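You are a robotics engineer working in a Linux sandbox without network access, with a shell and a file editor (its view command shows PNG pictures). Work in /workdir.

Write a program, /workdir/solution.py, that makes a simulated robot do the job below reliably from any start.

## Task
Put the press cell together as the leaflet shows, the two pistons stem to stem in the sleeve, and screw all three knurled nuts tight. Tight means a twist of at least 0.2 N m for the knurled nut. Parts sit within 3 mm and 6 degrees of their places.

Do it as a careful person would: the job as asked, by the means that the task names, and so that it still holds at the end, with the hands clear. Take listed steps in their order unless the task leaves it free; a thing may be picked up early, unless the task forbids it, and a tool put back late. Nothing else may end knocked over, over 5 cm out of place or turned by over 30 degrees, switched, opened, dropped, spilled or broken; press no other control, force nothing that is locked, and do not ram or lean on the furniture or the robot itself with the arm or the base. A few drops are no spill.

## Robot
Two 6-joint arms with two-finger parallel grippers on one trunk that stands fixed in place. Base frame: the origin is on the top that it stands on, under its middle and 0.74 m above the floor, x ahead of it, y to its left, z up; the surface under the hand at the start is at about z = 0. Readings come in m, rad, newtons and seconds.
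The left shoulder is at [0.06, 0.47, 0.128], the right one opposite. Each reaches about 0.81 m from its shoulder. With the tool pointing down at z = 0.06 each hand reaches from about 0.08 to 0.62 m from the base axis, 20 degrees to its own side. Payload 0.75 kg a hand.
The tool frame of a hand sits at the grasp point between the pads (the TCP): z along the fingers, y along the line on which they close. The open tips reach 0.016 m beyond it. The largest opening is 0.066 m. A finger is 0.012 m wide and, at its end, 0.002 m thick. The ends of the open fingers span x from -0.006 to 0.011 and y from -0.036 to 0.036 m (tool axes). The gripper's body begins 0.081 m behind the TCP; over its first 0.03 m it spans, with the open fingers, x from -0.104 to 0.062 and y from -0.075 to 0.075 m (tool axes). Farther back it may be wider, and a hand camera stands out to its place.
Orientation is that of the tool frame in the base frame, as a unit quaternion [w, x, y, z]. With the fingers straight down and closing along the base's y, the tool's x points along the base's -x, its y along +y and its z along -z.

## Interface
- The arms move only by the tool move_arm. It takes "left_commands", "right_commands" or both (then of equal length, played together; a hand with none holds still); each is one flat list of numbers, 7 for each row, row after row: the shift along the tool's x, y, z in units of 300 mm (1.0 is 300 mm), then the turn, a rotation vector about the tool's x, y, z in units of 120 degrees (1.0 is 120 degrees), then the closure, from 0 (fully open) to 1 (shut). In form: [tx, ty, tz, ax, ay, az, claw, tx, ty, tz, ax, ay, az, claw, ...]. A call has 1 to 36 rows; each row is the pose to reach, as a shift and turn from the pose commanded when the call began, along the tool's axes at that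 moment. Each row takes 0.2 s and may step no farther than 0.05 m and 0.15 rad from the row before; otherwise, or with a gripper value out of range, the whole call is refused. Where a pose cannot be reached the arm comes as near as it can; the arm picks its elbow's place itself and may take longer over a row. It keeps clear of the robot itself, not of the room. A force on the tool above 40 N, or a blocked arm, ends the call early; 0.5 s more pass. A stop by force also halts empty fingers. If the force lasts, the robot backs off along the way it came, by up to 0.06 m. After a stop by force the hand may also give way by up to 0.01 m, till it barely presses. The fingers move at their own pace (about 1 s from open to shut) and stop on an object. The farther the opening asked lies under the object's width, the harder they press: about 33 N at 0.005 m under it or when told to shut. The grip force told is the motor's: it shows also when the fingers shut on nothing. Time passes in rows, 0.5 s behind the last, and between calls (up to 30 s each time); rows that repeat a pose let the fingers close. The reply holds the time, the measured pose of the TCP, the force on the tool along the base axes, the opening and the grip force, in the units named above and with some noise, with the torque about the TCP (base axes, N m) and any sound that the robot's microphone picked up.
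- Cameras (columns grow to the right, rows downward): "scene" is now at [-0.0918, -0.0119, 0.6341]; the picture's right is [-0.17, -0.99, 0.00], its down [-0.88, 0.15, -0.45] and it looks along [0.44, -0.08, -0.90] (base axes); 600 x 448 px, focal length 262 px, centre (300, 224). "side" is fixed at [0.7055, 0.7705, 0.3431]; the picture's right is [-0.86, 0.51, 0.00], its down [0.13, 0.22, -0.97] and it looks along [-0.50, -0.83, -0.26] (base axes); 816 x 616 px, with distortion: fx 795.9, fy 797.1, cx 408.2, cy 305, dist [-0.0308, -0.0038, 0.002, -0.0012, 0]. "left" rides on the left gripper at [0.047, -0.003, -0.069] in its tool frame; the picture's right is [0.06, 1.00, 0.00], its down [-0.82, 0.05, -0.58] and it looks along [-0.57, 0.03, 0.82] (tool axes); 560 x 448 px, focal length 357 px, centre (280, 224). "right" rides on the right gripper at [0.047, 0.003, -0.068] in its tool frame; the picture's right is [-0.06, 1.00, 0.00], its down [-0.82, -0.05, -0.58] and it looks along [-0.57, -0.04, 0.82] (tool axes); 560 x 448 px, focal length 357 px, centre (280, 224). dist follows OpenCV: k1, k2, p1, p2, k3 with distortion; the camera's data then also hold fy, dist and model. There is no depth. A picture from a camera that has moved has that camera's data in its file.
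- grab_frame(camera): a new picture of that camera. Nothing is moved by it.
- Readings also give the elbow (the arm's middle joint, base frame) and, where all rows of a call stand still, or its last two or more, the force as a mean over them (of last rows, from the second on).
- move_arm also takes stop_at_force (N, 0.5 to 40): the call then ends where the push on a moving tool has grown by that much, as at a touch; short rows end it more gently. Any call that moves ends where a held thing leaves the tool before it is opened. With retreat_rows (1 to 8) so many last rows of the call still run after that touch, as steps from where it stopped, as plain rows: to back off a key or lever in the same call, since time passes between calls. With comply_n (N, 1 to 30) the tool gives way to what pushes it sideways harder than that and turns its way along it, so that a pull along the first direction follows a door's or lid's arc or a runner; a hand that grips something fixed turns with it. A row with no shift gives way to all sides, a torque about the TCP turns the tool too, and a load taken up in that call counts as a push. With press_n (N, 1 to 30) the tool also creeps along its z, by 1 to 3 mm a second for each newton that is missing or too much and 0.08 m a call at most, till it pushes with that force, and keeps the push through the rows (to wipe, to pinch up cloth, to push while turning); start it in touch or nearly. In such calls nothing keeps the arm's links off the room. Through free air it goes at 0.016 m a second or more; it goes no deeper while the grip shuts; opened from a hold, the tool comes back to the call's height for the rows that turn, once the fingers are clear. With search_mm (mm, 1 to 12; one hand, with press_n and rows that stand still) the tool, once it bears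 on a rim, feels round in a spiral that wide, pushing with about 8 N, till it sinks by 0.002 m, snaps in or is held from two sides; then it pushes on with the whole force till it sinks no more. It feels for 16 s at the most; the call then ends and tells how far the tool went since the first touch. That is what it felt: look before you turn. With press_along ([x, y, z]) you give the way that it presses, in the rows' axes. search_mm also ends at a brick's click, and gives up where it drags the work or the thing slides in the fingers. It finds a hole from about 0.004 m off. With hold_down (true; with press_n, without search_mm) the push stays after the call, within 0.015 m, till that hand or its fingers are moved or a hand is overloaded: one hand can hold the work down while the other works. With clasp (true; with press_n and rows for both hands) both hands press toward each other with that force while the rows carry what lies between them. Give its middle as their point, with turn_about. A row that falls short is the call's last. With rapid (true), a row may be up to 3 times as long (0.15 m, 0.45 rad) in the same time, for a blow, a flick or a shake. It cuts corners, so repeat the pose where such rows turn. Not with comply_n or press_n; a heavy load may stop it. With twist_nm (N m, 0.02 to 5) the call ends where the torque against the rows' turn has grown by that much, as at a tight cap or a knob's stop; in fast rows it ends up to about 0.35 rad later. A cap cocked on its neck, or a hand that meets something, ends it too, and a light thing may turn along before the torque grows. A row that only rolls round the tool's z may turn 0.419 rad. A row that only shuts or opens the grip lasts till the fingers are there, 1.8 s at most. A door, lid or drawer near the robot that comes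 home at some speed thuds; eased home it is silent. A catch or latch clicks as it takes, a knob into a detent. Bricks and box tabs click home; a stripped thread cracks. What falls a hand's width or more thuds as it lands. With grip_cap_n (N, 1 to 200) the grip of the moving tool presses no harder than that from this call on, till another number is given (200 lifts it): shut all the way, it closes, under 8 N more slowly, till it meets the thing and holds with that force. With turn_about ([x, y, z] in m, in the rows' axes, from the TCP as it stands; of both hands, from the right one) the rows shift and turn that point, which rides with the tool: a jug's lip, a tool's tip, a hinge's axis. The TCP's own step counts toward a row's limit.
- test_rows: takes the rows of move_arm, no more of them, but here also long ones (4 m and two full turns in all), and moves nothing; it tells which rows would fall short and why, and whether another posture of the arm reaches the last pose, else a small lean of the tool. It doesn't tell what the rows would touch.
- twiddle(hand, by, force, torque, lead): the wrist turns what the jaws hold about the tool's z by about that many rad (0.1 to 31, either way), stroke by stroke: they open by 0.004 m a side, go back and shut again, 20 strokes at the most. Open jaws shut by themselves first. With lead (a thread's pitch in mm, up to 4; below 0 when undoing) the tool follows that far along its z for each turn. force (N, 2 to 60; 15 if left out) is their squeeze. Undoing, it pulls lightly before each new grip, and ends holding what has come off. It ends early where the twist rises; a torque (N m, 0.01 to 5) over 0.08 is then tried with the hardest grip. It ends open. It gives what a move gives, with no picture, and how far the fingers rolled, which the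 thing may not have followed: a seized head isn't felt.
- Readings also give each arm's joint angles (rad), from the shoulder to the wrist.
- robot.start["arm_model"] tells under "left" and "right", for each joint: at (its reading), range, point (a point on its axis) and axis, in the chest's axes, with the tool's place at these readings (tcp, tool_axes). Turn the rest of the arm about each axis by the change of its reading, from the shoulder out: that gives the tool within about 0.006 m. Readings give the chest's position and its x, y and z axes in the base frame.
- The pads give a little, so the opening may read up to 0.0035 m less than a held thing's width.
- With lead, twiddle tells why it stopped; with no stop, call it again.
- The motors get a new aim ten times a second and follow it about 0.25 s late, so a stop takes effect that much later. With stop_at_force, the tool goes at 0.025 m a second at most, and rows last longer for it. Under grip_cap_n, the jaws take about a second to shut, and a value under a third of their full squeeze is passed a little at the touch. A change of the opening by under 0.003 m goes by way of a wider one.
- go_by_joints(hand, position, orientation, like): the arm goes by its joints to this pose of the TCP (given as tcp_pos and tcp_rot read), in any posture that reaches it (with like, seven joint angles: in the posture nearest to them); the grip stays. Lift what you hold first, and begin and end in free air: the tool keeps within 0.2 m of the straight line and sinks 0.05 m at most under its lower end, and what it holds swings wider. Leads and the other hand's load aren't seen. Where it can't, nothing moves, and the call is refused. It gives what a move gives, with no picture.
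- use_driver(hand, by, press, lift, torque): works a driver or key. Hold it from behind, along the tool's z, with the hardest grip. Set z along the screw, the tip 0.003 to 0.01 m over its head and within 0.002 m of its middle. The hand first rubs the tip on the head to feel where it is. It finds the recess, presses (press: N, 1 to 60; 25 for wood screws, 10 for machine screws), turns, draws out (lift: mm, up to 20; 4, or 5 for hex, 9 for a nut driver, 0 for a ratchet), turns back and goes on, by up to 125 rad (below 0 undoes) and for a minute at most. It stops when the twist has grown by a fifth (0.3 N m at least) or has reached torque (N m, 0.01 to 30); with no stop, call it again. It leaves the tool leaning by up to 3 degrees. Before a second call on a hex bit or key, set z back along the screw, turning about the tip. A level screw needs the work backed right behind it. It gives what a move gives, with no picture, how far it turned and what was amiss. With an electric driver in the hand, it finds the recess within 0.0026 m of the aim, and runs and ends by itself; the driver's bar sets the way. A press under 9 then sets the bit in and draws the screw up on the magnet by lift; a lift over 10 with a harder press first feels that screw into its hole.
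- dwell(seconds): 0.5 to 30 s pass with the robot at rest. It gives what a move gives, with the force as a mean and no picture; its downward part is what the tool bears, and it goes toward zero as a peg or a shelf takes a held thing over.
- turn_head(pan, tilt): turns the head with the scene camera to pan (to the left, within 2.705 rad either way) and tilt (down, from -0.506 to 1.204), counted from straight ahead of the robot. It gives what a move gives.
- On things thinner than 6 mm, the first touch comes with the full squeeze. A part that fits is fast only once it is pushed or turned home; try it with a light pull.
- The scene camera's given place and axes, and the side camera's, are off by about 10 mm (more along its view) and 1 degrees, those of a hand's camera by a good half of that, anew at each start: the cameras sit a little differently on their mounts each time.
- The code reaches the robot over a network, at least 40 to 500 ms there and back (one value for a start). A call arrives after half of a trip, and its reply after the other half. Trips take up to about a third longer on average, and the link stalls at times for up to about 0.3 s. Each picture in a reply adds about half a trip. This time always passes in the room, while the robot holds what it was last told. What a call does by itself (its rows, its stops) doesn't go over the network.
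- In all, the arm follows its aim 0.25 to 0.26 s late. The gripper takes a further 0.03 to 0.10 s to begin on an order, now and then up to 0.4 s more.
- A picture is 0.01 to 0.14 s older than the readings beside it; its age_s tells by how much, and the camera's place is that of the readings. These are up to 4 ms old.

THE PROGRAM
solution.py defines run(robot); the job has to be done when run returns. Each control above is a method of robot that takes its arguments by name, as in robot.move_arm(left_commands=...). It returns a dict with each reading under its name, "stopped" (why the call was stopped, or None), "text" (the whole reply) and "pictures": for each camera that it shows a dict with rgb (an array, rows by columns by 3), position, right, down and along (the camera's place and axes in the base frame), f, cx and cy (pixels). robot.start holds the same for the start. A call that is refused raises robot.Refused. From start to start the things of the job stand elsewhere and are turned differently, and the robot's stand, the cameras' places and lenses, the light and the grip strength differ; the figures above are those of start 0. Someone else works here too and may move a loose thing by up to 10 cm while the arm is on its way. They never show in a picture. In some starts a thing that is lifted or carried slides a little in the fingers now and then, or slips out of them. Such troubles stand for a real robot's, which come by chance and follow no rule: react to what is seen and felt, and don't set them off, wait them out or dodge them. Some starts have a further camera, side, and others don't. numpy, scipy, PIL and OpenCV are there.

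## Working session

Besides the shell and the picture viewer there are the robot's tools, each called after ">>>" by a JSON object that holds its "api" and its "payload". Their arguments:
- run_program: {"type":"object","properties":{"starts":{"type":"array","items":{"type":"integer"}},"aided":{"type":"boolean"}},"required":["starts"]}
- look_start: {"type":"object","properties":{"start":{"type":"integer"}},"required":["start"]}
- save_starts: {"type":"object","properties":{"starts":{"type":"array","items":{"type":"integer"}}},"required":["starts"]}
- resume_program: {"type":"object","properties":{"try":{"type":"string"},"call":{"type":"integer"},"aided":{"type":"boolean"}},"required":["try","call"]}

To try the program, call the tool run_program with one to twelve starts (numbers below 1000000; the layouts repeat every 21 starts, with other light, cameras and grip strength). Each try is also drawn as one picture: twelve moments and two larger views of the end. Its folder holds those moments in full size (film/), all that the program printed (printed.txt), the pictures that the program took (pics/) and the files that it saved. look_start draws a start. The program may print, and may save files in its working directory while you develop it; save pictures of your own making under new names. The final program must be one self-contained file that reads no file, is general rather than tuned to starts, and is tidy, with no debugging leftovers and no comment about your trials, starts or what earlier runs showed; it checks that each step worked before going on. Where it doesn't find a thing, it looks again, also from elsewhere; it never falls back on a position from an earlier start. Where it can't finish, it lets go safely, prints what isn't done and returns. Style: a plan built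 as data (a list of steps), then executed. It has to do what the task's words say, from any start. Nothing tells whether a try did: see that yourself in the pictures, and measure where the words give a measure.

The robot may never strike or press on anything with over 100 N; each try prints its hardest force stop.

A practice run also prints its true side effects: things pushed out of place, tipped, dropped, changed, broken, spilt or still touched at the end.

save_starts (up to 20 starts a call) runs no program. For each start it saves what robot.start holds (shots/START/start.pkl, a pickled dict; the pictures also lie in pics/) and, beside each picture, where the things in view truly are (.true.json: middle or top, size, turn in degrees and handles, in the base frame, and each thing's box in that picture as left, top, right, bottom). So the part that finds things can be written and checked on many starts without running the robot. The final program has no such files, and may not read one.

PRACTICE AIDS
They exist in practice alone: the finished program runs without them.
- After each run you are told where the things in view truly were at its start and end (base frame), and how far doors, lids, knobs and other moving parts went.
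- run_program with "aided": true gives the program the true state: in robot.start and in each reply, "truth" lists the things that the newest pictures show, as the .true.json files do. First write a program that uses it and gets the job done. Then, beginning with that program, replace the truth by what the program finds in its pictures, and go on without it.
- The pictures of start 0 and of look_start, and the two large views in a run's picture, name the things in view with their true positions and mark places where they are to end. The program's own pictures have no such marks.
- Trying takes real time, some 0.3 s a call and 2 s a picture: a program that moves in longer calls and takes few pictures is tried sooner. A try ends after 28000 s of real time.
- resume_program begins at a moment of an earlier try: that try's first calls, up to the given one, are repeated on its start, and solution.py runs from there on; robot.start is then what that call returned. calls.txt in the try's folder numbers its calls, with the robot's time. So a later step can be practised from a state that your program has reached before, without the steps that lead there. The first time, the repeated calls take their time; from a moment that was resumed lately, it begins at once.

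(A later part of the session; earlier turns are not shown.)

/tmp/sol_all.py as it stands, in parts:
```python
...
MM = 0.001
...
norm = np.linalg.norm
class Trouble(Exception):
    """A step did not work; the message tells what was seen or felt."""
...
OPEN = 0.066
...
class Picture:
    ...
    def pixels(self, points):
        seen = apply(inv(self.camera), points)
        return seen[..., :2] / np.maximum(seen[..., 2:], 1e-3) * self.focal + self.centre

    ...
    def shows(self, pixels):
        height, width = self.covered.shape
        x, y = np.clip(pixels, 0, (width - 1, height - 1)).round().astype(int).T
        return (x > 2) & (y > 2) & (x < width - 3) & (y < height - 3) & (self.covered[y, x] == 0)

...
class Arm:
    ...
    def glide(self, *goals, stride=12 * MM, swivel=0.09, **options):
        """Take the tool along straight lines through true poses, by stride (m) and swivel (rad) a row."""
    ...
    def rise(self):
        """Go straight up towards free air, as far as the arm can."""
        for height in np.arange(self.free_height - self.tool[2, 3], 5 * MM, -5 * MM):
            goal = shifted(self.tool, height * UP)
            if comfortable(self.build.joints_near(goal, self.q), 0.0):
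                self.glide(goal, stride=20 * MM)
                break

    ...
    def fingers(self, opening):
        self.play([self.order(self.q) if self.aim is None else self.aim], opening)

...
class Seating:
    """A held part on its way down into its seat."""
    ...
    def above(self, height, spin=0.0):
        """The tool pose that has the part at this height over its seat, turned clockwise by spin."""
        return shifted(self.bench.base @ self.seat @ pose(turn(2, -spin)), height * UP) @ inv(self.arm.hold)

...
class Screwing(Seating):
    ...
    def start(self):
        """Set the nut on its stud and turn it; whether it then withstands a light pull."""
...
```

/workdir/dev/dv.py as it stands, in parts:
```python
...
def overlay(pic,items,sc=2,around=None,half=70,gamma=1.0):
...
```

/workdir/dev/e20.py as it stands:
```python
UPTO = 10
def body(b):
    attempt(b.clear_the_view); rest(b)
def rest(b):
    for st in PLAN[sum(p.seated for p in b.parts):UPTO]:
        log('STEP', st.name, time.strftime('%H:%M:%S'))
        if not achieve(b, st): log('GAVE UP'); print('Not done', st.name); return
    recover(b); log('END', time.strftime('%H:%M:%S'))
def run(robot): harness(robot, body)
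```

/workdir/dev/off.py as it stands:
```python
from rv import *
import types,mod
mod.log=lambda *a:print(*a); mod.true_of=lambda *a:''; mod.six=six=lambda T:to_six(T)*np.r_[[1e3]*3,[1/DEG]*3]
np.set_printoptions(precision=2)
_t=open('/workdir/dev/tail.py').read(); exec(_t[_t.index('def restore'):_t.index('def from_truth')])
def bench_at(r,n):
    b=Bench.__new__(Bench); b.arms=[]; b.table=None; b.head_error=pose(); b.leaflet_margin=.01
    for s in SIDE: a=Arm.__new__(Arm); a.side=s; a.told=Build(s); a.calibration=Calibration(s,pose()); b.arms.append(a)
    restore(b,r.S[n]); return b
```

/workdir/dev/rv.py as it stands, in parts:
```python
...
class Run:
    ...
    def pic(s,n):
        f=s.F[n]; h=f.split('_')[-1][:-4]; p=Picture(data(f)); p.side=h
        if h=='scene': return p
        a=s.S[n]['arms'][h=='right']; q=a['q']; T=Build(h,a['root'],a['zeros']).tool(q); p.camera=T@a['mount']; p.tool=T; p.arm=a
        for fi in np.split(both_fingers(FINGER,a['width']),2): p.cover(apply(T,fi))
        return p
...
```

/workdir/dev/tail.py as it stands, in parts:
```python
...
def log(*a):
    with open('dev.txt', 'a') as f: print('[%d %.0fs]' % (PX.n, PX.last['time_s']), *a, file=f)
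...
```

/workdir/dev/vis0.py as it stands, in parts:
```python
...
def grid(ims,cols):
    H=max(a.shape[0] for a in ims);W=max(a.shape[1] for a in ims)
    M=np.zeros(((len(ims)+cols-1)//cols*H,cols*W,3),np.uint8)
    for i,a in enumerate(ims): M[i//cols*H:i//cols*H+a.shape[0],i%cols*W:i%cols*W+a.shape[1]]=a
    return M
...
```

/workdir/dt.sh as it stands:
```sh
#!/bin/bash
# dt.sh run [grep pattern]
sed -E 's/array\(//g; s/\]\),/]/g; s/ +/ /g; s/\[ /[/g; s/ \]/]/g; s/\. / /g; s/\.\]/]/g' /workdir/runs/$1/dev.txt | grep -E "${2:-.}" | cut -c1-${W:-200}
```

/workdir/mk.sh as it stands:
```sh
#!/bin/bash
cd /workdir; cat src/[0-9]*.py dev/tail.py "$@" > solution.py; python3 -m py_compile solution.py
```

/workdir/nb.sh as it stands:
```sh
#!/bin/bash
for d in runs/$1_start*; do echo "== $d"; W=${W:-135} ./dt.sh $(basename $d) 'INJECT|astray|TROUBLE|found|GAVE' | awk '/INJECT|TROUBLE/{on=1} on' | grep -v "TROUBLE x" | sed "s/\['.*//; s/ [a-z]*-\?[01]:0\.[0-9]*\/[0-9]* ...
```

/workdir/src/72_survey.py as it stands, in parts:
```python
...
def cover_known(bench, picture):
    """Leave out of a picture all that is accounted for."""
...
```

>>> {"api": "resume_program", "payload": {"try": "043_start87", "call": 217, "aided": true}}

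```text
start 87: the program ran to its end; ended at 518 s after 33 calls; force stops 0; side effects: none; picture: runs/045_start87/film.png
truly, at the start (base frame, m): press cell base middle [0.269, -0.036, 0.062], turned -57.0 degrees; insulating cup middle [0.231, 0.08, 0.006], turned 35.0 degrees; cell piston middle [0.074, -0.061, 0.018], turned 171.0 degrees; pellet sleeve middle [0.132, 0.107, 0.02], turned -4.0 degrees; steel jacket middle [0.112, 0.269, 0.015], turned -6.0 degrees; cell piston middle [0.436, -0.277, 0.018], turned -89.0 degrees; insulating cup middle [0.346, -0.136, 0.006], turned -53.0 degrees; three-armed top plate middle [0.18, -0.255, 0.006], turned -47.0 degrees; knurled nut middle [0.284, -0.342, 0.009], turned 114.0 degrees; knurled nut middle [0.464, -0.089, 0.009], turned -31.0 degrees; knurled nut middle [0.251, -0.178, 0.009], turned -164.0 degrees; leaflet middle [0.503, 0.101, 0.133], turned -48.0 degrees
truly, at the end (base frame, m): press cell base middle [0.269, -0.037, 0.062], turned -57.0 degrees; insulating cup middle [0.27, -0.037, 0.02], turned 73.0 degrees; cell piston middle [0.27, -0.038, 0.076], turned -39.0 degrees; pellet sleeve middle [0.27, -0.037, 0.056], turned -130.0 degrees; steel jacket middle [0.27, -0.038, 0.051], turned -172.0 degrees; cell piston middle [0.27, -0.037, 0.04], turned -84.0 degrees; insulating cup middle [0.346, -0.136, 0.006], turned -53.0 degrees; three-armed top plate middle [0.18, -0.255, 0.006], turned -47.0 degrees; knurled nut middle [0.284, -0.342, 0.009], turned 114.0 degrees; knurled nut middle [0.464, -0.089, 0.009], turned -31.0 degrees; knurled nut middle [0.253, -0.18, 0.009], turned -168.0 degrees
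```

```bash
cd /workdir; W=170 ./dt.sh 045_start87 'astray|TROUBLE|leg|sight|hold|seated|pushed|settled|base' | head -24
```

```text
[225 459s] leg piston [271.7 -146.2 11.8] right grip 2 -65 cost 5.3 3.8 0.0 None
[227 468s] sight piston 0.83 134 [-0.1 -0.2 0.1] [271.6 -146.4 11.9] ([278., -145., 12] 112, 34.0)
[229 471s] sight piston 0.85 169 [0.2 0.1 -0.2] [271.8 -146.3 11.7] ([278., -145., 12] 112, 34.0)
[232 475s] sight piston 0.74 230 [-0.2 0.1 -0.1] [271.6 -146.2 11.6] ([278., -145., 12] 112, 34.0)
[235 478s] hold piston 0.80 140 [0.4 0.1 0.1 0 -0.5 0.1] loose 0.81 [0.1 0 0.5 0.1 -0.7 0.1] w 28.6
[238 488s] hold piston 0.83 126 [-0.3 0 0.3 0.1 -0.1 0.2] loose 0.84 [-0.3 -0 0.4 0.1 -0.1 0.2] w 28.6
[238 488s] base 0.68 655 [0.6 0 0.2 -0 -0 -0.1] [263.4 -37.7 0.2] ([269., -37., 62] 0, -57.0)
[240 492s] hold piston 0.85 151 [-0 -0 -0.1 -0 -0.3 -0] loose 0.85 [0 -0 -0.1 0.1 -0.3 0.2] w 28.6
[240 492s] base 0.60 720 [-0.1 -0.1 0 -0 0 0.1] [263.2 -37.7 0.2] ([269., -37., 62] 0, -57.0)
[241 495s] settled [-0 0.1 21.1]
[242 498s] pushed 10 [-0.1 -0.6 9.2] [1.3, 1.4, -2.6]
[243 499s] pushed -2 [0.3 -0.7 -0.6] [0.2, 1.1, -0.6]
[248 508s] base 0.65 680 [0 0.2 -0.1 0 0 -0.1] [263.3 -37.5 0.2] ([269., -37., 62] 0, -57.0)
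[248 508s] seated? piston 0.74 80 free 0.79 [1.1 -0.2 -1.1 -0.3 0.2 -0] ([270., -38., 76] 180, -39.0) ([269., -37., 62] 0, -57.0)
```

```bash
cd /workdir; cp -r src /tmp/src_045; (cat dev/e20.py; cat <<'E'
import random
_arrive = Seating.arrive; DONE = set()
def arrive(self):
    _arrive(self); k = sum(p.seated for p in PX.bench.parts); arm = self.arm
    R = random.Random(int(PX.start['left_tcp_pos'][0] * 1e4) * 100 + int(PX.start['right_tcp_pos'][1] * 1e4) * 7)
    if k in R.sample(range(9), 2) and k not in DONE:
        DONE.add(k); h = self.entry + 4 * MM + (self.gate - self.entry - 4 * MM) * random.random()**2
        arm.glide(self.above(h)); arm.fingers(min(OPEN, arm.width + .010)); arm.rise(); arm.fingers(0.0)
        log('INJECT', arm.part.kind, 'h %.0f' % (h * 1e3))
        raise Trouble('x')
Seating.arrive = arrive
SEARCHES = 2
import builtins
def print(*a, **k):
    if k or 'Not done' in str(a) or 'Error' in str(a): builtins.print(*a, **k)
E
) > dev/e26.py; ./mk.sh dev/e26.py
```

```text
(no output)
```

>>> {"api": "run_program", "payload": {"starts": [96,97,98,99,102,103,104,105,106,107,121,122], "aided": true}}

```text
start 96: the program ran to its end; ended at 2807 s after 1120 calls; force stops 0; side effects: none; picture: runs/046_start96/film.png
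truly, at the start (base frame, m): press cell base middle [0.382, 0.048, 0.062], turned -89.0 degrees; insulating cup middle [0.128, 0.001, 0.006], turned -180.0 degrees; cell piston middle [0.225, -0.063, 0.018], turned 178.0 degrees; pellet sleeve middle [0.401, -0.14, 0.02], turned 64.0 degrees; steel jacket middle [0.152, 0.058, 0.015], turned -89.0 degrees; cell piston middle [0.037, -0.323, 0.018], turned -120.0 degrees; insulating cup middle [0.233, -0.354, 0.006], turned -124.0 degrees; three-armed top plate middle [0.209, -0.596, 0.006], turned -149.0 degrees; knurled nut middle [0.299, -0.277, 0.009], turned 141.0 degrees; knurled nut middle [0.41, -0.375, 0.009], turned 178.0 degrees; knurled nut middle [0.089, -0.204, 0.009], turned 156.0 degrees; leaflet middle [0.552, -0.147, 0.133], turned -89.0 degrees
truly, at the end (base frame, m): press cell base middle [0.378, 0.045, 0.062], turned -101.0 degrees; insulating cup middle [0.378, 0.045, 0.02], turned 161.0 degrees; cell piston middle [0.378, 0.046, 0.04], turned -178.0 degrees; pellet sleeve middle [0.378, 0.046, 0.056], turned 65.0 degrees; steel jacket middle [0.378, 0.046, 0.051], turned -83.0 degrees; cell piston middle [0.379, 0.046, 0.076], turned -44.0 degrees; insulating cup middle [0.379, 0.046, 0.096], turned 83.0 degrees; three-armed top plate middle [0.37, 0.038, 0.108], turned 139.0 degrees; knurled nut middle [0.348, 0.012, 0.123], turned -53.0 degrees; knurled nut middle [0.421, 0.037, 0.123], turned -73.0 degrees; knurled nut middle [0.363, 0.087, 0.123], turned -70.0 degrees

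start 97: the program ran to its end; ended at 1670 s after 697 calls; force stops 0; side effects: none; picture: runs/046_start97/film.png
truly, at the start (base frame, m): press cell base middle [0.199, -0.026, 0.062], turned -172.0 degrees; insulating cup middle [0.02, 0.138, 0.006], turned 63.0 degrees; cell piston middle [0.07, -0.161, 0.018], turned -175.0 degrees; pellet sleeve middle [0.237, -0.156, 0.02], turned -37.0 degrees; steel jacket middle [0.131, 0.138, 0.015], turned 128.0 degrees; cell piston middle [0.284, -0.295, 0.018], turned 151.0 degrees; insulating cup middle [0.397, -0.204, 0.006], turned -75.0 degrees; three-armed top plate middle [0.139, -0.281, 0.006], turned -106.0 degrees; knurled nut middle [0.377, -0.429, 0.009], turned -140.0 degrees; knurled nut middle [0.588, -0.308, 0.009], turned 155.0 degrees; knurled nut middle [0.329, -0.153, 0.009], turned 47.0 degrees
truly, at the end (base frame, m): press cell base middle [0.196, -0.029, 0.062], turned -171.0 degrees; insulating cup middle [0.197, -0.029, 0.02], turned 126.0 degrees; cell piston middle [0.197, -0.028, 0.076], turned 81.0 degrees; pellet sleeve middle [0.197, -0.029, 0.056], turned -74.0 degrees; steel jacket middle [0.197, -0.029, 0.051], turned 27.0 degrees; cell piston middle [0.197, -0.029, 0.04], turned 149.0 degrees; insulating cup middle [0.197, -0.028, 0.096], turned -88.0 degrees; three-armed top plate middle [0.204, -0.023, 0.108], turned -51.0 degrees; knurled nut middle [0.155, -0.014, 0.123], turned 77.0 degrees; knurled nut middle [0.231, -0.002, 0.123], turned -11.0 degrees; knurled nut middle [0.203, -0.073, 0.123], turned -149.0 degrees

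start 98: the program ran to its end; ended at 2206 s after 879 calls; force stops 0; side effects: none; picture: runs/046_start98/film.png
truly, at the start (base frame, m): press cell base middle [0.321, 0.066, 0.062], turned 162.0 degrees; insulating cup middle [0.47, 0.113, 0.006], turned -106.0 degrees; cell piston middle [0.573, -0.063, 0.018], turned -159.0 degrees; pellet sleeve middle [0.214, 0.044, 0.02], turned 118.0 degrees; steel jacket middle [0.473, 0.024, 0.015], turned 146.0 degrees; cell piston middle [0.396, -0.352, 0.018], turned 125.0 degrees; insulating cup middle [0.4, -0.221, 0.006], turned -119.0 degrees; three-armed top plate middle [0.383, -0.07, 0.006], turned 4.0 degrees; knurled nut middle [0.209, -0.09, 0.009], turned 57.0 degrees; knurled nut middle [0.464, -0.252, 0.009], turned -48.0 degrees; knurled nut middle [0.479, -0.371, 0.009], turned 24.0 degrees; leaflet middle [0.714, -0.023, 0.133], turned -88.0 degrees
truly, at the end (base frame, m): press cell base middle [0.312, 0.078, 0.062], turned 163.0 degrees; insulating cup middle [0.312, 0.077, 0.02], turned -147.0 degrees; cell piston middle [0.312, 0.078, 0.076], turned 82.0 degrees; pellet sleeve middle [0.312, 0.078, 0.056], turned 176.0 degrees; steel jacket middle [0.312, 0.078, 0.051], turned 36.0 degrees; cell piston middle [0.312, 0.078, 0.04], turned 176.0 degrees; insulating cup middle [0.312, 0.078, 0.096], turned -77.0 degrees; three-armed top plate middle [0.305, 0.085, 0.108], turned 43.0 degrees; knurled nut middle [0.282, 0.11, 0.123], turned -124.0 degrees; knurled nut middle [0.355, 0.088, 0.123], turned 173.0 degrees; knurled nut middle [0.299, 0.036, 0.123], turned -120.0 degrees

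start 99: the program ran to its end; ended at 1733 s after 753 calls; force stops 0; side effects: none; picture: runs/046_start99/film.png
truly, at the start (base frame, m): press cell base middle [0.276, 0.013, 0.062], turned -9.0 degrees; insulating cup middle [-0.026, -0.142, 0.006], turned -2.0 degrees; cell piston middle [0.108, -0.017, 0.018], turned 140.0 degrees; pellet sleeve middle [0.047, -0.323, 0.02], turned 177.0 degrees; steel jacket middle [0.132, -0.318, 0.015], turned 71.0 degrees; cell piston middle [0.083, -0.077, 0.018], turned -93.0 degrees; insulating cup middle [0.069, 0.121, 0.006], turned 119.0 degrees; three-armed top plate middle [0.189, -0.167, 0.006], turned -127.0 degrees; knurled nut middle [0.212, 0.337, 0.009], turned -47.0 degrees; knurled nut middle [0.104, 0.229, 0.009], turned -120.0 degrees; knurled nut middle [0.046, 0.265, 0.009], turned -178.0 degrees
truly, at the end (base frame, m): press cell base middle [0.273, 0.015, 0.062], turned -14.0 degrees; insulating cup middle [0.273, 0.014, 0.02], turned 15.0 degrees; cell piston middle [0.273, 0.014, 0.076], turned 72.0 degrees; pellet sleeve middle [0.273, 0.014, 0.056], turned -87.0 degrees; steel jacket middle [0.274, 0.014, 0.051], turned -165.0 degrees; cell piston middle [0.273, 0.014, 0.04], turned 61.0 degrees; insulating cup middle [0.273, 0.013, 0.096], turned -100.0 degrees; three-armed top plate middle [0.281, 0.008, 0.108], turned -134.0 degrees; knurled nut middle [0.305, -0.016, 0.123], turned 67.0 degrees; knurled nut middle [0.284, 0.058, 0.123], turned 26.0 degrees; knurled nut middle [0.231, 0.003, 0.123], turned -15.0 degrees

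start 102: the program ran to its end; ended at 1814 s after 735 calls; force stops 0; side effects: none; picture: runs/046_start102/film.png
truly, at the start (base frame, m): press cell base middle [0.088, -0.093, 0.062], turned 150.0 degrees; insulating cup middle [0.33, -0.103, 0.006], turned -47.0 degrees; cell piston middle [0.303, -0.031, 0.018], turned -49.0 degrees; pellet sleeve middle [0.098, 0.066, 0.02], turned -136.0 degrees; steel jacket middle [0.217, 0.045, 0.015], turned 149.0 degrees; cell piston middle [0.356, -0.466, 0.018], turned 156.0 degrees; insulating cup middle [0.152, -0.195, 0.006], turned -33.0 degrees; three-armed top plate middle [0.608, -0.27, 0.006], turned -145.0 degrees; knurled nut middle [0.199, -0.042, 0.009], turned 105.0 degrees; knurled nut middle [0.428, -0.239, 0.009], turned 90.0 degrees; knurled nut middle [0.357, -0.196, 0.009], turned -132.0 degrees; leaflet middle [0.427, 0.118, 0.133], turned -39.0 degrees
truly, at the end (base frame, m): press cell base middle [0.089, -0.09, 0.062], turned 145.0 degrees; insulating cup middle [0.089, -0.089, 0.02], turned -24.0 degrees; cell piston middle [0.089, -0.089, 0.076], turned 110.0 degrees; pellet sleeve middle [0.089, -0.089, 0.056], turned -119.0 degrees; steel jacket middle [0.089, -0.089, 0.051], turned 174.0 degrees; cell piston middle [0.089, -0.089, 0.04], turned 149.0 degrees; insulating cup middle [0.089, -0.089, 0.096], turned 4.0 degrees; three-armed top plate middle [0.099, -0.09, 0.108], turned -95.0 degrees; knurled nut middle [0.071, -0.05, 0.123], turned 100.0 degrees; knurled nut middle [0.133, -0.094, 0.123], turned -84.0 degrees; knurled nut middle [0.063, -0.126, 0.123], turned 62.0 degrees; leaflet middle [0.427, 0.118, 0.133], turned -39.0 degrees

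start 103: the program ran to its end; ended at 1775 s after 575 calls; force stops 0; side effects: none; picture: runs/046_start103/film.png
truly, at the start (base frame, m): press cell base middle [0.269, 0.055, 0.062], turned 137.0 degrees; insulating cup middle [0.137, -0.136, 0.006], turned 49.0 degrees; cell piston middle [0.131, 0.14, 0.018], turned 91.0 degrees; pellet sleeve middle [-0.023, 0.23, 0.02], turned -138.0 degrees; steel jacket middle [0.1, 0.212, 0.015], turned 34.0 degrees; cell piston middle [0.22, -0.416, 0.018], turned 164.0 degrees; insulating cup middle [0.298, -0.193, 0.006], turned -28.0 degrees; three-armed top plate middle [0.491, -0.149, 0.006], turned 54.0 degrees; knurled nut middle [0.377, -0.273, 0.009], turned 173.0 degrees; knurled nut middle [0.209, -0.16, 0.009], turned -98.0 degrees; knurled nut middle [0.353, -0.103, 0.009], turned -53.0 degrees; leaflet middle [0.437, 0.163, 0.133], turned -42.0 degrees
truly, at the end (base frame, m): press cell base middle [0.269, 0.055, 0.062], turned 137.0 degrees; insulating cup middle [0.269, 0.055, 0.02], turned 12.0 degrees; cell piston middle [0.269, 0.054, 0.04], turned 38.0 degrees; pellet sleeve middle [0.269, 0.055, 0.056], turned -159.0 degrees; steel jacket middle [0.269, 0.055, 0.051], turned -122.0 degrees; cell piston middle [0.27, 0.055, 0.076], turned 80.0 degrees; insulating cup middle [0.298, -0.193, 0.006], turned -28.0 degrees; three-armed top plate middle [0.491, -0.149, 0.006], turned 54.0 degrees; knurled nut middle [0.464, -0.261, 0.009], turned 160.0 degrees; knurled nut middle [0.209, -0.16, 0.009], turned -98.0 degrees; knurled nut middle [0.353, -0.103, 0.009], turned -53.0 degrees; leaflet middle [0.437, 0.163, 0.133], turned -42.0 degrees
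Not done upper piston, stem down, in the sleeve

start 104: the program ran to its end; ended at 1505 s after 709 calls; force stops 0; side effects: none; picture: runs/046_start104/film.png
truly, at the start (base frame, m): press cell base middle [0.228, 0.118, 0.062], turned 134.0 degrees; insulating cup middle [0.467, 0.182, 0.006], turned 71.0 degrees; cell piston middle [0.223, -0.07, 0.018], turned -27.0 degrees; pellet sleeve middle [0.313, -0.18, 0.02], turned -136.0 degrees; steel jacket middle [0.364, -0.023, 0.015], turned -147.0 degrees; cell piston middle [0.237, -0.165, 0.018], turned 139.0 degrees; insulating cup middle [0.267, -0.295, 0.006], turned -97.0 degrees; three-armed top plate middle [0.402, -0.397, 0.006], turned 86.0 degrees; knurled nut middle [0.241, -0.459, 0.009], turned 161.0 degrees; knurled nut middle [0.278, -0.237, 0.009], turned -5.0 degrees; knurled nut middle [0.246, -0.393, 0.009], turned -56.0 degrees
truly, at the end (base frame, m): press cell base middle [0.221, 0.115, 0.062], turned 129.0 degrees; insulating cup middle [0.22, 0.115, 0.02], turned 26.0 degrees; cell piston middle [0.22, 0.115, 0.04], turned 159.0 degrees; pellet sleeve middle [0.22, 0.114, 0.056], turned 45.0 degrees; steel jacket middle [0.219, 0.114, 0.051], turned 38.0 degrees; cell piston middle [0.219, 0.114, 0.076], turned 77.0 degrees; insulating cup middle [0.219, 0.114, 0.096], turned 96.0 degrees; three-armed top plate middle [0.231, 0.11, 0.108], turned -111.0 degrees; knurled nut middle [0.214, 0.158, 0.123], turned 0.0 degrees; knurled nut middle [0.187, 0.087, 0.123], turned 148.0 degrees; knurled nut middle [0.262, 0.099, 0.123], turned 115.0 degrees

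start 105: the program ran to its end; ended at 1787 s after 773 calls; force stops 0; side effects: none; picture: runs/046_start105/film.png
truly, at the start (base frame, m): press cell base middle [0.256, -0.127, 0.062], turned 60.0 degrees; insulating cup middle [0.11, 0.005, 0.006], turned 88.0 degrees; cell piston middle [0.042, -0.23, 0.018], turned 99.0 degrees; pellet sleeve middle [-0.005, -0.292, 0.02], turned -13.0 degrees; steel jacket middle [0.304, -0.26, 0.015], turned -162.0 degrees; cell piston middle [0.385, 0.025, 0.018], turned 40.0 degrees; insulating cup middle [0.284, 0.0, 0.006], turned 117.0 degrees; three-armed top plate middle [0.147, 0.224, 0.006], turned -88.0 degrees; knurled nut middle [0.325, 0.151, 0.009], turned 78.0 degrees; knurled nut middle [0.04, 0.075, 0.009], turned 115.0 degrees; knurled nut middle [0.219, 0.363, 0.009], turned -88.0 degrees
truly, at the end (base frame, m): press cell base middle [0.253, -0.128, 0.062], turned 59.0 degrees; insulating cup middle [0.253, -0.128, 0.02], turned -173.0 degrees; cell piston middle [0.254, -0.128, 0.04], turned 35.0 degrees; pellet sleeve middle [0.254, -0.128, 0.056], turned -93.0 degrees; steel jacket middle [0.254, -0.128, 0.051], turned -174.0 degrees; cell piston middle [0.254, -0.128, 0.076], turned -86.0 degrees; insulating cup middle [0.255, -0.128, 0.096], turned 112.0 degrees; three-armed top plate middle [0.252, -0.139, 0.108], turned 179.0 degrees; knurled nut middle [0.252, -0.172, 0.123], turned -167.0 degrees; knurled nut middle [0.291, -0.107, 0.123], turned -119.0 degrees; knurled nut middle [0.215, -0.106, 0.123], turned 20.0 degrees

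start 106: the program ran to its end; ended at 1890 s after 767 calls; force stops 1, the hardest at 46 N; side effects: none; picture: runs/046_start106/film.png
truly, at the start (base frame, m): press cell base middle [0.066, -0.228, 0.062], turned 172.0 degrees; insulating cup middle [-0.043, -0.096, 0.006], turned 26.0 degrees; cell piston middle [0.196, -0.031, 0.018], turned 10.0 degrees; pellet sleeve middle [0.058, 0.131, 0.02], turned -142.0 degrees; steel jacket middle [0.181, 0.119, 0.015], turned -87.0 degrees; cell piston middle [0.134, -0.133, 0.018], turned -109.0 degrees; insulating cup middle [0.297, -0.062, 0.006], turned -81.0 degrees; three-armed top plate middle [0.38, -0.138, 0.006], turned -154.0 degrees; knurled nut middle [0.486, -0.058, 0.009], turned 136.0 degrees; knurled nut middle [0.215, -0.162, 0.009], turned 165.0 degrees; knurled nut middle [0.365, -0.361, 0.009], turned 13.0 degrees; leaflet middle [0.384, 0.194, 0.133], turned -39.0 degrees
truly, at the end (base frame, m): press cell base middle [0.066, -0.231, 0.062], turned 170.0 degrees; insulating cup middle [0.066, -0.231, 0.02], turned -154.0 degrees; cell piston middle [0.066, -0.231, 0.04], turned -4.0 degrees; pellet sleeve middle [0.065, -0.231, 0.056], turned 52.0 degrees; steel jacket middle [0.065, -0.232, 0.051], turned 147.0 degrees; cell piston middle [0.066, -0.231, 0.076], turned -103.0 degrees; insulating cup middle [0.066, -0.232, 0.096], turned 2.0 degrees; three-armed top plate middle [0.075, -0.227, 0.108], turned -70.0 degrees; knurled nut middle [0.107, -0.216, 0.123], turned -41.0 degrees; knurled nut middle [0.058, -0.274, 0.123], turned -16.0 degrees; knurled nut middle [0.032, -0.203, 0.123], turned -121.0 degrees; leaflet middle [0.384, 0.194, 0.133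], turned -39.0 degrees

start 107: the program ran to its end; ended at 1874 s after 840 calls; force stops 0; side effects: none; picture: runs/046_start107/film.png
truly, at the start (base frame, m): press cell base middle [0.162, -0.064, 0.062], turned 117.0 degrees; insulating cup middle [0.402, 0.13, 0.006], turned 133.0 degrees; cell piston middle [0.341, 0.305, 0.018], turned 127.0 degrees; pellet sleeve middle [0.451, 0.026, 0.02], turned 15.0 degrees; steel jacket middle [0.219, 0.166, 0.015], turned -112.0 degrees; cell piston middle [0.391, -0.413, 0.018], turned 152.0 degrees; insulating cup middle [0.236, -0.251, 0.006], turned -127.0 degrees; three-armed top plate middle [0.349, -0.544, 0.006], turned 176.0 degrees; knurled nut middle [0.343, -0.149, 0.009], turned 118.0 degrees; knurled nut middle [0.199, -0.412, 0.009], turned 124.0 degrees; knurled nut middle [0.41, -0.309, 0.009], turned 46.0 degrees; leaflet middle [0.606, -0.158, 0.133], turned -86.0 degrees
truly, at the end (base frame, m): press cell base middle [0.162, -0.07, 0.062], turned 116.0 degrees; insulating cup middle [0.162, -0.07, 0.02], turned 137.0 degrees; cell piston middle [0.162, -0.07, 0.076], turned -153.0 degrees; pellet sleeve middle [0.162, -0.07, 0.056], turned -33.0 degrees; steel jacket middle [0.162, -0.07, 0.051], turned 35.0 degrees; cell piston middle [0.162, -0.07, 0.04], turned -133.0 degrees; insulating cup middle [0.162, -0.07, 0.096], turned -93.0 degrees; three-armed top plate middle [0.17, -0.075, 0.108], turned -124.0 degrees; knurled nut middle [0.198, -0.094, 0.123], turned 13.0 degrees; knurled nut middle [0.122, -0.089, 0.123], turned -73.0 degrees; knurled nut middle [0.165, -0.026, 0.123], turned -111.0 degrees

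start 121: the program ran to its end; ended at 1626 s after 696 calls; force stops 0; side effects: none; picture: runs/046_start121/film.png
truly, at the start (base frame, m): press cell base middle [0.2, -0.106, 0.062], turned 160.0 degrees; insulating cup middle [0.244, 0.028, 0.006], turned -71.0 degrees; cell piston middle [0.19, 0.202, 0.018], turned 31.0 degrees; pellet sleeve middle [0.161, 0.005, 0.02], turned -86.0 degrees; steel jacket middle [0.121, 0.251, 0.015], turned 163.0 degrees; cell piston middle [0.171, -0.348, 0.018], turned 109.0 degrees; insulating cup middle [0.328, -0.192, 0.006], turned -29.0 degrees; three-armed top plate middle [0.435, -0.309, 0.006], turned 52.0 degrees; knurled nut middle [0.414, -0.151, 0.009], turned -89.0 degrees; knurled nut middle [0.216, -0.316, 0.009], turned 144.0 degrees; knurled nut middle [0.549, -0.366, 0.009], turned -49.0 degrees; leaflet middle [0.46, 0.117, 0.133], turned -45.0 degrees
truly, at the end (base frame, m): press cell base middle [0.195, -0.103, 0.062], turned 160.0 degrees; insulating cup middle [0.196, -0.102, 0.02], turned -61.0 degrees; cell piston middle [0.195, -0.102, 0.076], turned -13.0 degrees; pellet sleeve middle [0.196, -0.102, 0.056], turned -95.0 degrees; steel jacket middle [0.195, -0.102, 0.051], turned 2.0 degrees; cell piston middle [0.196, -0.102, 0.04], turned -167.0 degrees; insulating cup middle [0.195, -0.102, 0.096], turned 53.0 degrees; three-armed top plate middle [0.189, -0.095, 0.108], turned 40.0 degrees; knurled nut middle [0.18, -0.144, 0.123], turned 83.0 degrees; knurled nut middle [0.167, -0.069, 0.123], turned -31.0 degrees; knurled nut middle [0.238, -0.095, 0.123], turned 144.0 degrees

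start 122: the program ran to its end; ended at 2392 s after 807 calls; force stops 0; side effects: none; picture: runs/046_start122/film.png
truly, at the start (base frame, m): press cell base middle [0.096, -0.139, 0.062], turned 89.0 degrees; insulating cup middle [0.145, -0.357, 0.006], turned 114.0 degrees; cell piston middle [0.121, -0.265, 0.018], turned -59.0 degrees; pellet sleeve middle [-0.023, -0.252, 0.02], turned 79.0 degrees; steel jacket middle [0.259, -0.189, 0.015], turned -129.0 degrees; cell piston middle [0.176, 0.158, 0.018], turned -151.0 degrees; insulating cup middle [0.302, -0.113, 0.006], turned 108.0 degrees; three-armed top plate middle [0.328, 0.148, 0.006], turned 168.0 degrees; knurled nut middle [0.16, 0.282, 0.009], turned 179.0 degrees; knurled nut middle [0.193, -0.074, 0.009], turned -165.0 degrees; knurled nut middle [0.38, -0.064, 0.009], turned -16.0 degrees
truly, at the end (base frame, m): press cell base middle [0.096, -0.139, 0.062], turned 89.0 degrees; insulating cup middle [0.162, -0.408, 0.006], turned 108.0 degrees; cell piston middle [0.095, -0.139, 0.04], turned 1.0 degrees; pellet sleeve middle [0.095, -0.14, 0.056], turned 26.0 degrees; steel jacket middle [0.095, -0.139, 0.051], turned -127.0 degrees; cell piston middle [0.096, -0.14, 0.076], turned 121.0 degrees; insulating cup middle [0.096, -0.139, 0.02], turned -132.0 degrees; three-armed top plate middle [0.328, 0.148, 0.006], turned 168.0 degrees; knurled nut middle [0.16, 0.282, 0.009], turned 179.0 degrees; knurled nut middle [0.193, -0.074, 0.009], turned -165.0 degrees; knurled nut middle [0.38, -0.064, 0.009], turned -16.0 degrees
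Not done upper cup, open side down, on the piston
```

```bash
cd /workdir; W=120 H=9 ./nb.sh 046
```

```text
== runs/046_start102
[158 348s] INJECT jacket h 46
[225 597s] astray jacket 0.81 414 [89.2 -92.4 50.8] tilt 1 ([88., -92., 51] 0, -179.0)
[280 739s] TROUBLE the piston is not where it was seen last 
[287 750s] found piston [307 -383.1 14.7] tilt 90 ([305., -383., 15] 90, 66.0)
[383 933s] INJECT nut h 22
[450 1194s] astray nut 0.78 310 [67.2 -55.3 130.5] tilt 1 ([66., -55., 130] 0, 86.0)
== runs/046_start103
[155 324s] TROUBLE the left arm was stopped in row 6 (left hand): the held thing left the tool; the commanded pose is no
[164 337s] found nut [466.9 -254.5 8.8] tilt 0 ([464., -261., 9] 0, 160.0)
[167 344s] found jacket [103.6 220.9 15] tilt 0 ([107., 218., 15] 0, 37.0)
[216 440s] TROUBLE the piston is not where it was seen last 
[223 453s] found piston [142.5 -85.8 12.2] tilt 112 ([142., -89., 12] 112, 145.0)
[238 483s] INJECT piston h 28
[308 726s] astray piston 0.45 495 [358.6 128.2 51.1] tilt 6 ([269., 54., 40] 0, 38.0)
[329 812s] astray piston 0.42 249 [472 -259.2 4.3] tilt 127 ([269., 54., 40] 0, 38.0)
[357 944s] astray piston 0.22 362 [-265.1 -261.3 113.4] tilt 90 ([270., 55., 76] 180, 80.0)
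== runs/046_start104
[230 487s] INJECT piston h 67
[237 501s] found piston [371.7 143.7 11.8] tilt 112 ([375., 140., 12] 112, 20.0)
[461 930s] INJECT nut h 14
[514 1085s] astray nut 0.77 275 [191.6 93.9 130.6] tilt 0 ([195., 92., 130] 0, 7.0)
== runs/046_start105
[81 196s] TROUBLE the cup is not where it was seen last 
[90 212s] found cup [171.3 -58.4 6.2] tilt 0 ([168., -60., 6] 0, 93.0)
[230 488s] INJECT piston h 26
[303 718s] astray piston 0.81 315 [259.1 -126.6 75.8] tilt 179 ([256., -129., 76] 180, -86.0)
[516 1163s] INJECT nut h 23
[584 1387s] astray nut 0.80 303 [256.9 -168.5 130.6] tilt 1 ([253., -171., 130] 0, 50.0)
== runs/046_start106
[93 224s] TROUBLE the piston is not where it was seen last 
[101 238s] found piston [110.4 -50.7 17.8] tilt 0 ([111., -51., 18] 0, -104.0)
[128 293s] TROUBLE the right arm was stopped in row 6 (right hand): the force on the tool passed its limit at 46 N (the 
[146 323s] found piston [277.7 -241.8 18] tilt 0 ([278., -242., 18] 0, -155.0)
[271 604s] INJECT piston h 70
[336 833s] astray piston 0.73 226 [66.8 -228 76.1] tilt 179 ([67., -228., 76] 180, -101.0)
[374 926s] INJECT cup h 15
[445 1202s] astray cup 0.72 377 [59.6 -227.5 97.5] tilt 170 ([60., -228., 98] 170, 7.0)
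== runs/046_start107
[85 201s] TROUBLE the cup is not where it was seen last 
[92 214s] found cup [489.1 121.8 6.1] tilt 0 ([494., 119., 6] 0, 139.0)
[128 294s] TROUBLE the cup does not enter its seat 
[148 330s] found cup [298.7 60.3 6.1] tilt 0 ([303., 59., 6] 0, 108.0)
[309 655s] INJECT cup h 13
[373 831s] astray cup 0.79 460 [157.3 -66.1 95.6] tilt 180 ([162., -67., 96] 180, -93.0)
[410 927s] INJECT plate h 27
[481 1134s] astray plate 0.83 1495 [157.6 -64.6 108] tilt 0 ([170., -71., 108] 0, -124.0)
[600 1392s] TROUBLE the right arm was stopped in row 6 (right hand): the held thing left the tool; the commanded pose is
== runs/046_start121
[257 539s] INJECT plate h 28
[325 755s] astray plate 0.81 1374 [194.7 -107.7 108.3] tilt 0 ([194., -99., 108] 0, 40.0)
[363 854s] INJECT nut h 21
[434 1086s] astray nut 0.78 292 [166.9 -74.2 130.5] tilt 0 ([172., -73., 130] 0, 179.0)
== runs/046_start122
[167 521s] TROUBLE the cup is not where it was seen last 
[196 606s] found cup [389 560.1 20.8] tilt 90 ([302., -113., 6] 180, 108.0)
[198 614s] TROUBLE the cup is not where it was seen last 
[205 629s] found sleeve [-32.7 -251.9 19.9] tilt 0 ([-23., -252., 20] 0, 79.0)
[227 695s] found cup [389.5 559.5 20.5] tilt 90 ([302., -113., 6] 180, 108.0)
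[229 704s] TROUBLE the cup is not where it was seen last 
[242 739s] found cup [405.3 541.5 19.9] tilt 90 ([302.,
[244 746s] TROUBLE the cup is not where it was seen last 
[257 777s] found cup [385.1 544 19.6] tilt 90 ([302
== runs/046_start96
[225 476s] INJECT piston h 79
[297 707s] astray piston 0.55 476 [454.9 7.9 31.6] tilt 43 ([383., 47., 40] 0, -165.0)
[316 794s] astray piston 0.44 360 [93.7 -202 -1.3] tilt 172 ([383., 47., 40] 0, -165.0)
[340 901s] astray piston 0.30 694 [-237.1 202.2 92.5] tilt 72 ([383., 47., 76] 180, -32.0)
[397 1128s] TROUBLE not to be found: piston 
[474 1385s] astray piston 0.81 320 [384.1 51.9 75.7] tilt 180 ([383., 47., 76] 180, -32.0)
[535 1546s] INJECT plate h 32
[612 1794s] astray plate 0.82 1640 [383.1 51.9 108] tilt 0 ([377., 39., 108] 0, 151.0)
== runs/046_start97
[124 272s] INJECT piston h 24
[194 484s] astray piston 0.71 287 [201.4 -24.2 40.1] tilt 2 ([199., -25., 40] 0, 151.0)
[326 781s] INJECT cup h 8
[394 989s] astray cup 0.67 423 [201.1 -25.2 96] tilt 179 ([199., -26., 96] 180, -92.0)
== runs/046_start98
[184 421s] TROUBLE the right arm was stopped in row 17 (right hand): the held thing left the tool; the commanded pose is
[252 633s] astray piston 0.49 28 [271.7 45.9 12.6] tilt 41 ([322., 66., 40] 0, 175.0)
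[278 736s] astray piston 0.81 610 [205.3 -73.7 22.2] tilt 45 ([210., -72., 22] 45, 75.0)
[346 888s] INJECT cup h 26
[413 1085s] astray cup 0.77 454 [317.2 64.2 96] tilt 179 ([321., 66., 96] 180, -81.0)
[464 1224s] TROUBLE the nut cannot be gripped as planned 
[501 1307s] INJECT nut h 23
[574 1530s] astray nut 0.81 308 [288 96.8 130.6] tilt 0 ([292., 99., 130] 0, 91.0)
== runs/046_start99
[233 469s] INJECT cup h 9
[263 552s] found cup [392.7 592.2 20] tilt 90 ([276., 13., 20] 0, 20.0)
[265 560s] TROUBLE the cup is not where it was seen last 
[340 789s] astray cup 0.72 473 [273.1 7.7 95.9] tilt 180 ([277., 12., 96] 180, -93.0)
[491 1103s] INJECT nut h 20
[570 1362s] astray nut 0.80 295 [300.3 -21.5 130.4] tilt 0 ([304., -16., 130] 0, -74.0)
```

```bash
cd /workdir; W=135 ./dt.sh 046_start122 'found|TROUBLE|STEP|INJECT|astray|head|overview|apart|seated|FLIP' | sed "s/\['.*//" | head -60
```

```text
[6 10s] STEP lower cup, open side up, in the ring 13:49:29
[8 11s] base in overview 0.74 [100.8 -137.3 -4.8] ([96., -139., 62] 0, 89.0)
[39 98s] arms apart [-4 13.2 0 0 0 -1.3]
[44 112s] head 0.75 [-0.2 5.6 -9.2 -0.5 0.3 -0]
[48 116s] found sleeve [156 290.6 19.9] tilt 0 sle1:0.56/29 nut1:0.81/22 nut1:0.61/13 nut1:0.59/13 nut1:0.59/13 ([-23., -252., 20] 0, 7
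[50 121s] found piston [169.4 156.7 18] tilt 0 pis1:0.79/71 ([176., 158., 18] 0, -151.0)
[52 124s] found plate [323.5 154.5 5.7] tilt 0 pla1:0.80/219 ([328., 148., 6] 0, 168.0)
[55 132s] found nut [372.3 -68.6 9.1] tilt 0 nut1:0.84/28 ([380., -64., 9] 0, -16.0)
[57 134s] found cup [294.2 -117 6.2] tilt 180 cup-1:0.78/59 cup1:0.51/49 ([302., -113., 6] 180, 108.0)
[57 134s] found nut [185.6 -76.9 8.9] tilt 0 nut1:0.78/27 ([193., -74., 9] 0, -165.0)
[59 138s] found jacket [250.2 -192.1 15] tilt 0 jac1:0.76/99 ([259., -189., 15] 0, -129.0)
[61 141s] found cup [133.9 -359.5 6.1] tilt 0 cup1:0.72/119 cup-1:0.66/49 ([145., -357., 6] 0, 114.0)
[61 141s] found piston [111.3 -266.7 17.8] tilt 0 pis1:0.68/56 ([121., -265., 18] 0, -59.0)
[126 341s] astray nut 0.27 185 [59.3 -211.4 98.4] tilt 45 ([193., -74., 9] 0, -165.0)
[141 405s] astray nut 0.54 199 [-107.9 -250.8 26.3] tilt 137 ([193., -74., 9] 0, -165.0)
[158 475s] astray nut 0.75 130 [155.9 280.2 9.1] tilt 3 ([160., 282., 9] 0, 179.0)
[163 508s] head 0.77 [-0.7 1.3 -2.3 0.1 0 -0.2]
[167 521s] TROUBLE the cup is not where it was seen last 
[170 529s] cell in overview 0.76 [-0.1 -0 0.1 0 -0 -0]
[196 606s] found cup [389 560.1 20.8] tilt 90 cup0:0.51/24 ([302., -113., 6] 180, 108.0)
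[198 614s] TROUBLE the cup is not where it was seen last 
[201 624s] cell in overview 0.77 [-0.2 -0.1 0.1 0 -0 0.2]
[205 629s] found sleeve [-32.7 -251.9 19.9] tilt 0 sle1:0.71/34 ([-23., -252., 20] 0, 79.0)
[227 695s] found cup [389.5 559.5 20.5] tilt 90 cup0:0.51/27 ([302., -113., 6] 180, 108.0)
[229 704s] TROUBLE the cup is not where it was seen last 
[232 712s] cell in overview 0.75 [-0.2 -0.2 0.1 0 -0 0.4]
[242 739s] found cup [405.3 541.5 19.9] tilt 90 cup0:0.63/48 cup0:0.60/41 cup0:0.59/34 cup0:0.54/25 cup0:0.54/25 ([302., -113., 6] 180,
[244 746s] TROUBLE the cup is not where it was seen last 
[247 752s] cell in overview 0.76 [-0.2 -0.2 0.1 0 -0 0.3]
[257 777s] found cup [385.1 544 19.6] tilt 90 cup0:0.54/36 cup-0:0.51/28 cup-0:0.55/26 cup-0:0.54/26 cup-0:0.53/26 ([302., -113., 6] 18
[259 790s] TROUBLE the cup is not where it was seen last 
[262 795s] cell in overview 0.76 [-0.2 -0.1 0.1 0 0 0.1]
[269 811s] found cup [438.5 551.2 19.7] tilt 90 cup-0:0.50/27 cup-0:0.51/24 ([302., -113., 6] 180, 108.0)
[271 826s] TROUBLE the cup is not where it was seen last 
[274 836s] cell in overview 0.76 [-0.2 -0.2 0.1 0 0 0.3]
[286 869s] found cup [403.6 544.6 19.5] tilt 90 cup-0:0.51/32 cup-0:0.58/31 cup-0:0.56/29 cup-0:0.54/27 cup-0:0.50/26 ([302., -113., 6]
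[288 880s] TROUBLE the cup is not where it was seen last 
[291 886s] cell in overview 0.77 [-0.1 -0.1 0.1 0 0 0.3]
[303 916s] found cup [444.5 540.7 19.9] tilt 90 cup-0:0.64/50 jac-0:0.55/44 cup-0:0.60/42 jac-0:0.53/39 cup-0:0.59/39 ([302., -113., 6]
[305 931s] TROUBLE the cup is not where it was seen last 
[308 939s] cell in overview 0.76 [-0.2 -0.3 0.1 0.1 -0 0.3]
[318 967s] found cup [419 549.7 18.6] tilt 90 cup-0:0.51/20 ([302., -113., 6] 180, 108.0)
[320 982s] TROUBLE the cup is not where it was seen last 
[323 989s] cell in overview 0.76 [-0.1 -0.1 0.1 0 0 0.2]
[335 1022s] found cup [389.5 546 20.4] tilt 90 cup0:0.52/26 ([302., -113., 6] 180, 108.0)
[337 1038s] TROUBLE the cup is not where it was seen last 
[340 1045s] cell in overview 0.76 [-0.2 -0.2 0.1 0 -0 0.3]
[402 1257s] astray cup 0.46 61 [48.3 -157 -1.9] tilt 139 ([302., -113., 6] 180, 108.0)
[417 1324s] astray cup 0.72 663 [150.2 -410.4 6.1] tilt 0 ([162., -408., 6] 0, 108.0)
[480 1457s] INJECT cup h 39
[480 1457s] TROUBLE x 
[485 1466s] cell in overview 0.78 [-0.2 0 0 0 0 0.2]
[548 1668s] astray cup 0.73 410 [92.3 -143 23.2] tilt 9 ([101., -141., 23] 10, -118.0)
[572 1737s] seated? cup 0.60 144 free 0.61 [-0.4 0.1 0.3 0.5 -0.3 -0] ([96., -139., 20] 0, -132.0) ([96., -139., 62] 0, 89.0)
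[572 1737s] STEP lower piston, stem up, in the cup 14:37:12
[593 1779s] seated? piston 0.58 75 free 0.62 [0.1 -0.5 0 1.4 -0.7 -0] ([96., -140., 40] 0, 1.0) ([96., -139., 62] 0, 89.0)
[593 1779s] STEP sleeve over the stem 14:38:03
[614 1819s] seated? sleeve 0.73 97 free 0.75 [-1.3 -0.1 -0.9 0 0.9 0] ([96., -140., 56] 0, 26.0) ([96., -139., 62] 0, 89.0)
[614 1819s] STEP jacket over the sleeve 14:39:01
[639 1862s] seated? jacket 0.70 92 free 0.74 [-1.6 0.7 -1.2 0.5 1.2 -0] ([95., -139., 51] 0, -127.0) ([96., -139., 62] 0, 89.0)
```

```bash
cd /workdir; W=135 ./dt.sh 046_start122 'found|TROUBLE|STEP|astray' | sed "s/\['.*//" | tail -7; W=135 ./dt.sh 046_start122 'inspect' | awk '{n=substr($1,2)+0} n>=170 && n<=196' | cut -c1-50 | paste - - -; cd dev; cat > t3.py <<'E'
from off import *
r=Run('046_start122'); ims=[]
ns=[n for n in sorted(r.F) if 170<n<420 and 'scene' not in r.F[n]]
at=np.array([.150,-.410,.006]); c=[]
for n in ns:
    p=r.pic(n); px=p.pixels(at[None])
    if p.shows(px)[0] and norm(at-p.camera[:3,3])<.3: c.append(n)
print(c)
for n in [c[0],c[-1]]:
    p=r.pic(n); b=bench_at(r,n); cover_known(b,p); a=overlay(p,[],sc=1,gamma=.7); a[p.covered>0,2]//=2; ims.append(a)
n=[n for n in sorted(r.F) if n>171 and 'scene' in r.F[n]][0]; p=r.pic(n); b=bench_at(r,n); p.camera=p.camera@b.head_error; cover_known(b,p); a=overlay(p,[],sc=1,gamma=.8); a[p.covered>0,2]//=2; ims.append(a[:,20:580])
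ims.append(overlay(r.pic(196),[],sc=1)); 
cv2.imwrite('/workdir/v/a.png',cv2.resize(grid(ims,4),None,fx=.75,fy=.75,interpolation=cv2.INTER_AREA))
E
timeout 200 python3 t3.py
```

```text
[688 1956s] STEP upper cup, open side down, on the piston 14:42:17
[688 1956s] TROUBLE no arm can bring a cup to its seat 
[718 2050s] found cup [513.5 540.3 20.6] tilt 90 cup0:0.65/55 cup-0:0.62/45 cup-0:0.60/43 cup0:0.61/41 cup0:0.56/34 ([96., -139., 20] 0
[720 2058s] TROUBLE the cup is not where it was seen last 
[787 2263s] astray cup 0.28 577 [54.9 -148.8 137.4] tilt 168 ([96., -139., 20] 0, -132.0)
[806 2355s] astray cup 0.72 700 [150.2 -410.7 5.6] tilt 0 ([162., -408., 6] 0, 108.0)
[806 2355s] TROUBLE no arm can bring a cup to its seat 
[172 531s] inspect [-32.5 -257.5 8]	[174 536s] inspect [165 -400 8]	[176 540s] inspect [422.5 542.5 8]
[179 550s] inspect [232.5 545 8]	[181 556s] inspect [290 542.5 8]	[183 562s] inspect [137.5 262.5 8]
[188 581s] inspect [-182.5 542.5 8]	[190 587s] inspect [210 540 8]	[192 593s] inspect [40 680 8]
[194 599s] inspect [440 537.5 8]		
[176, 207, 239, 254, 266, 281, 298, 315, 330, 344, 375, 412, 415, 417]
```

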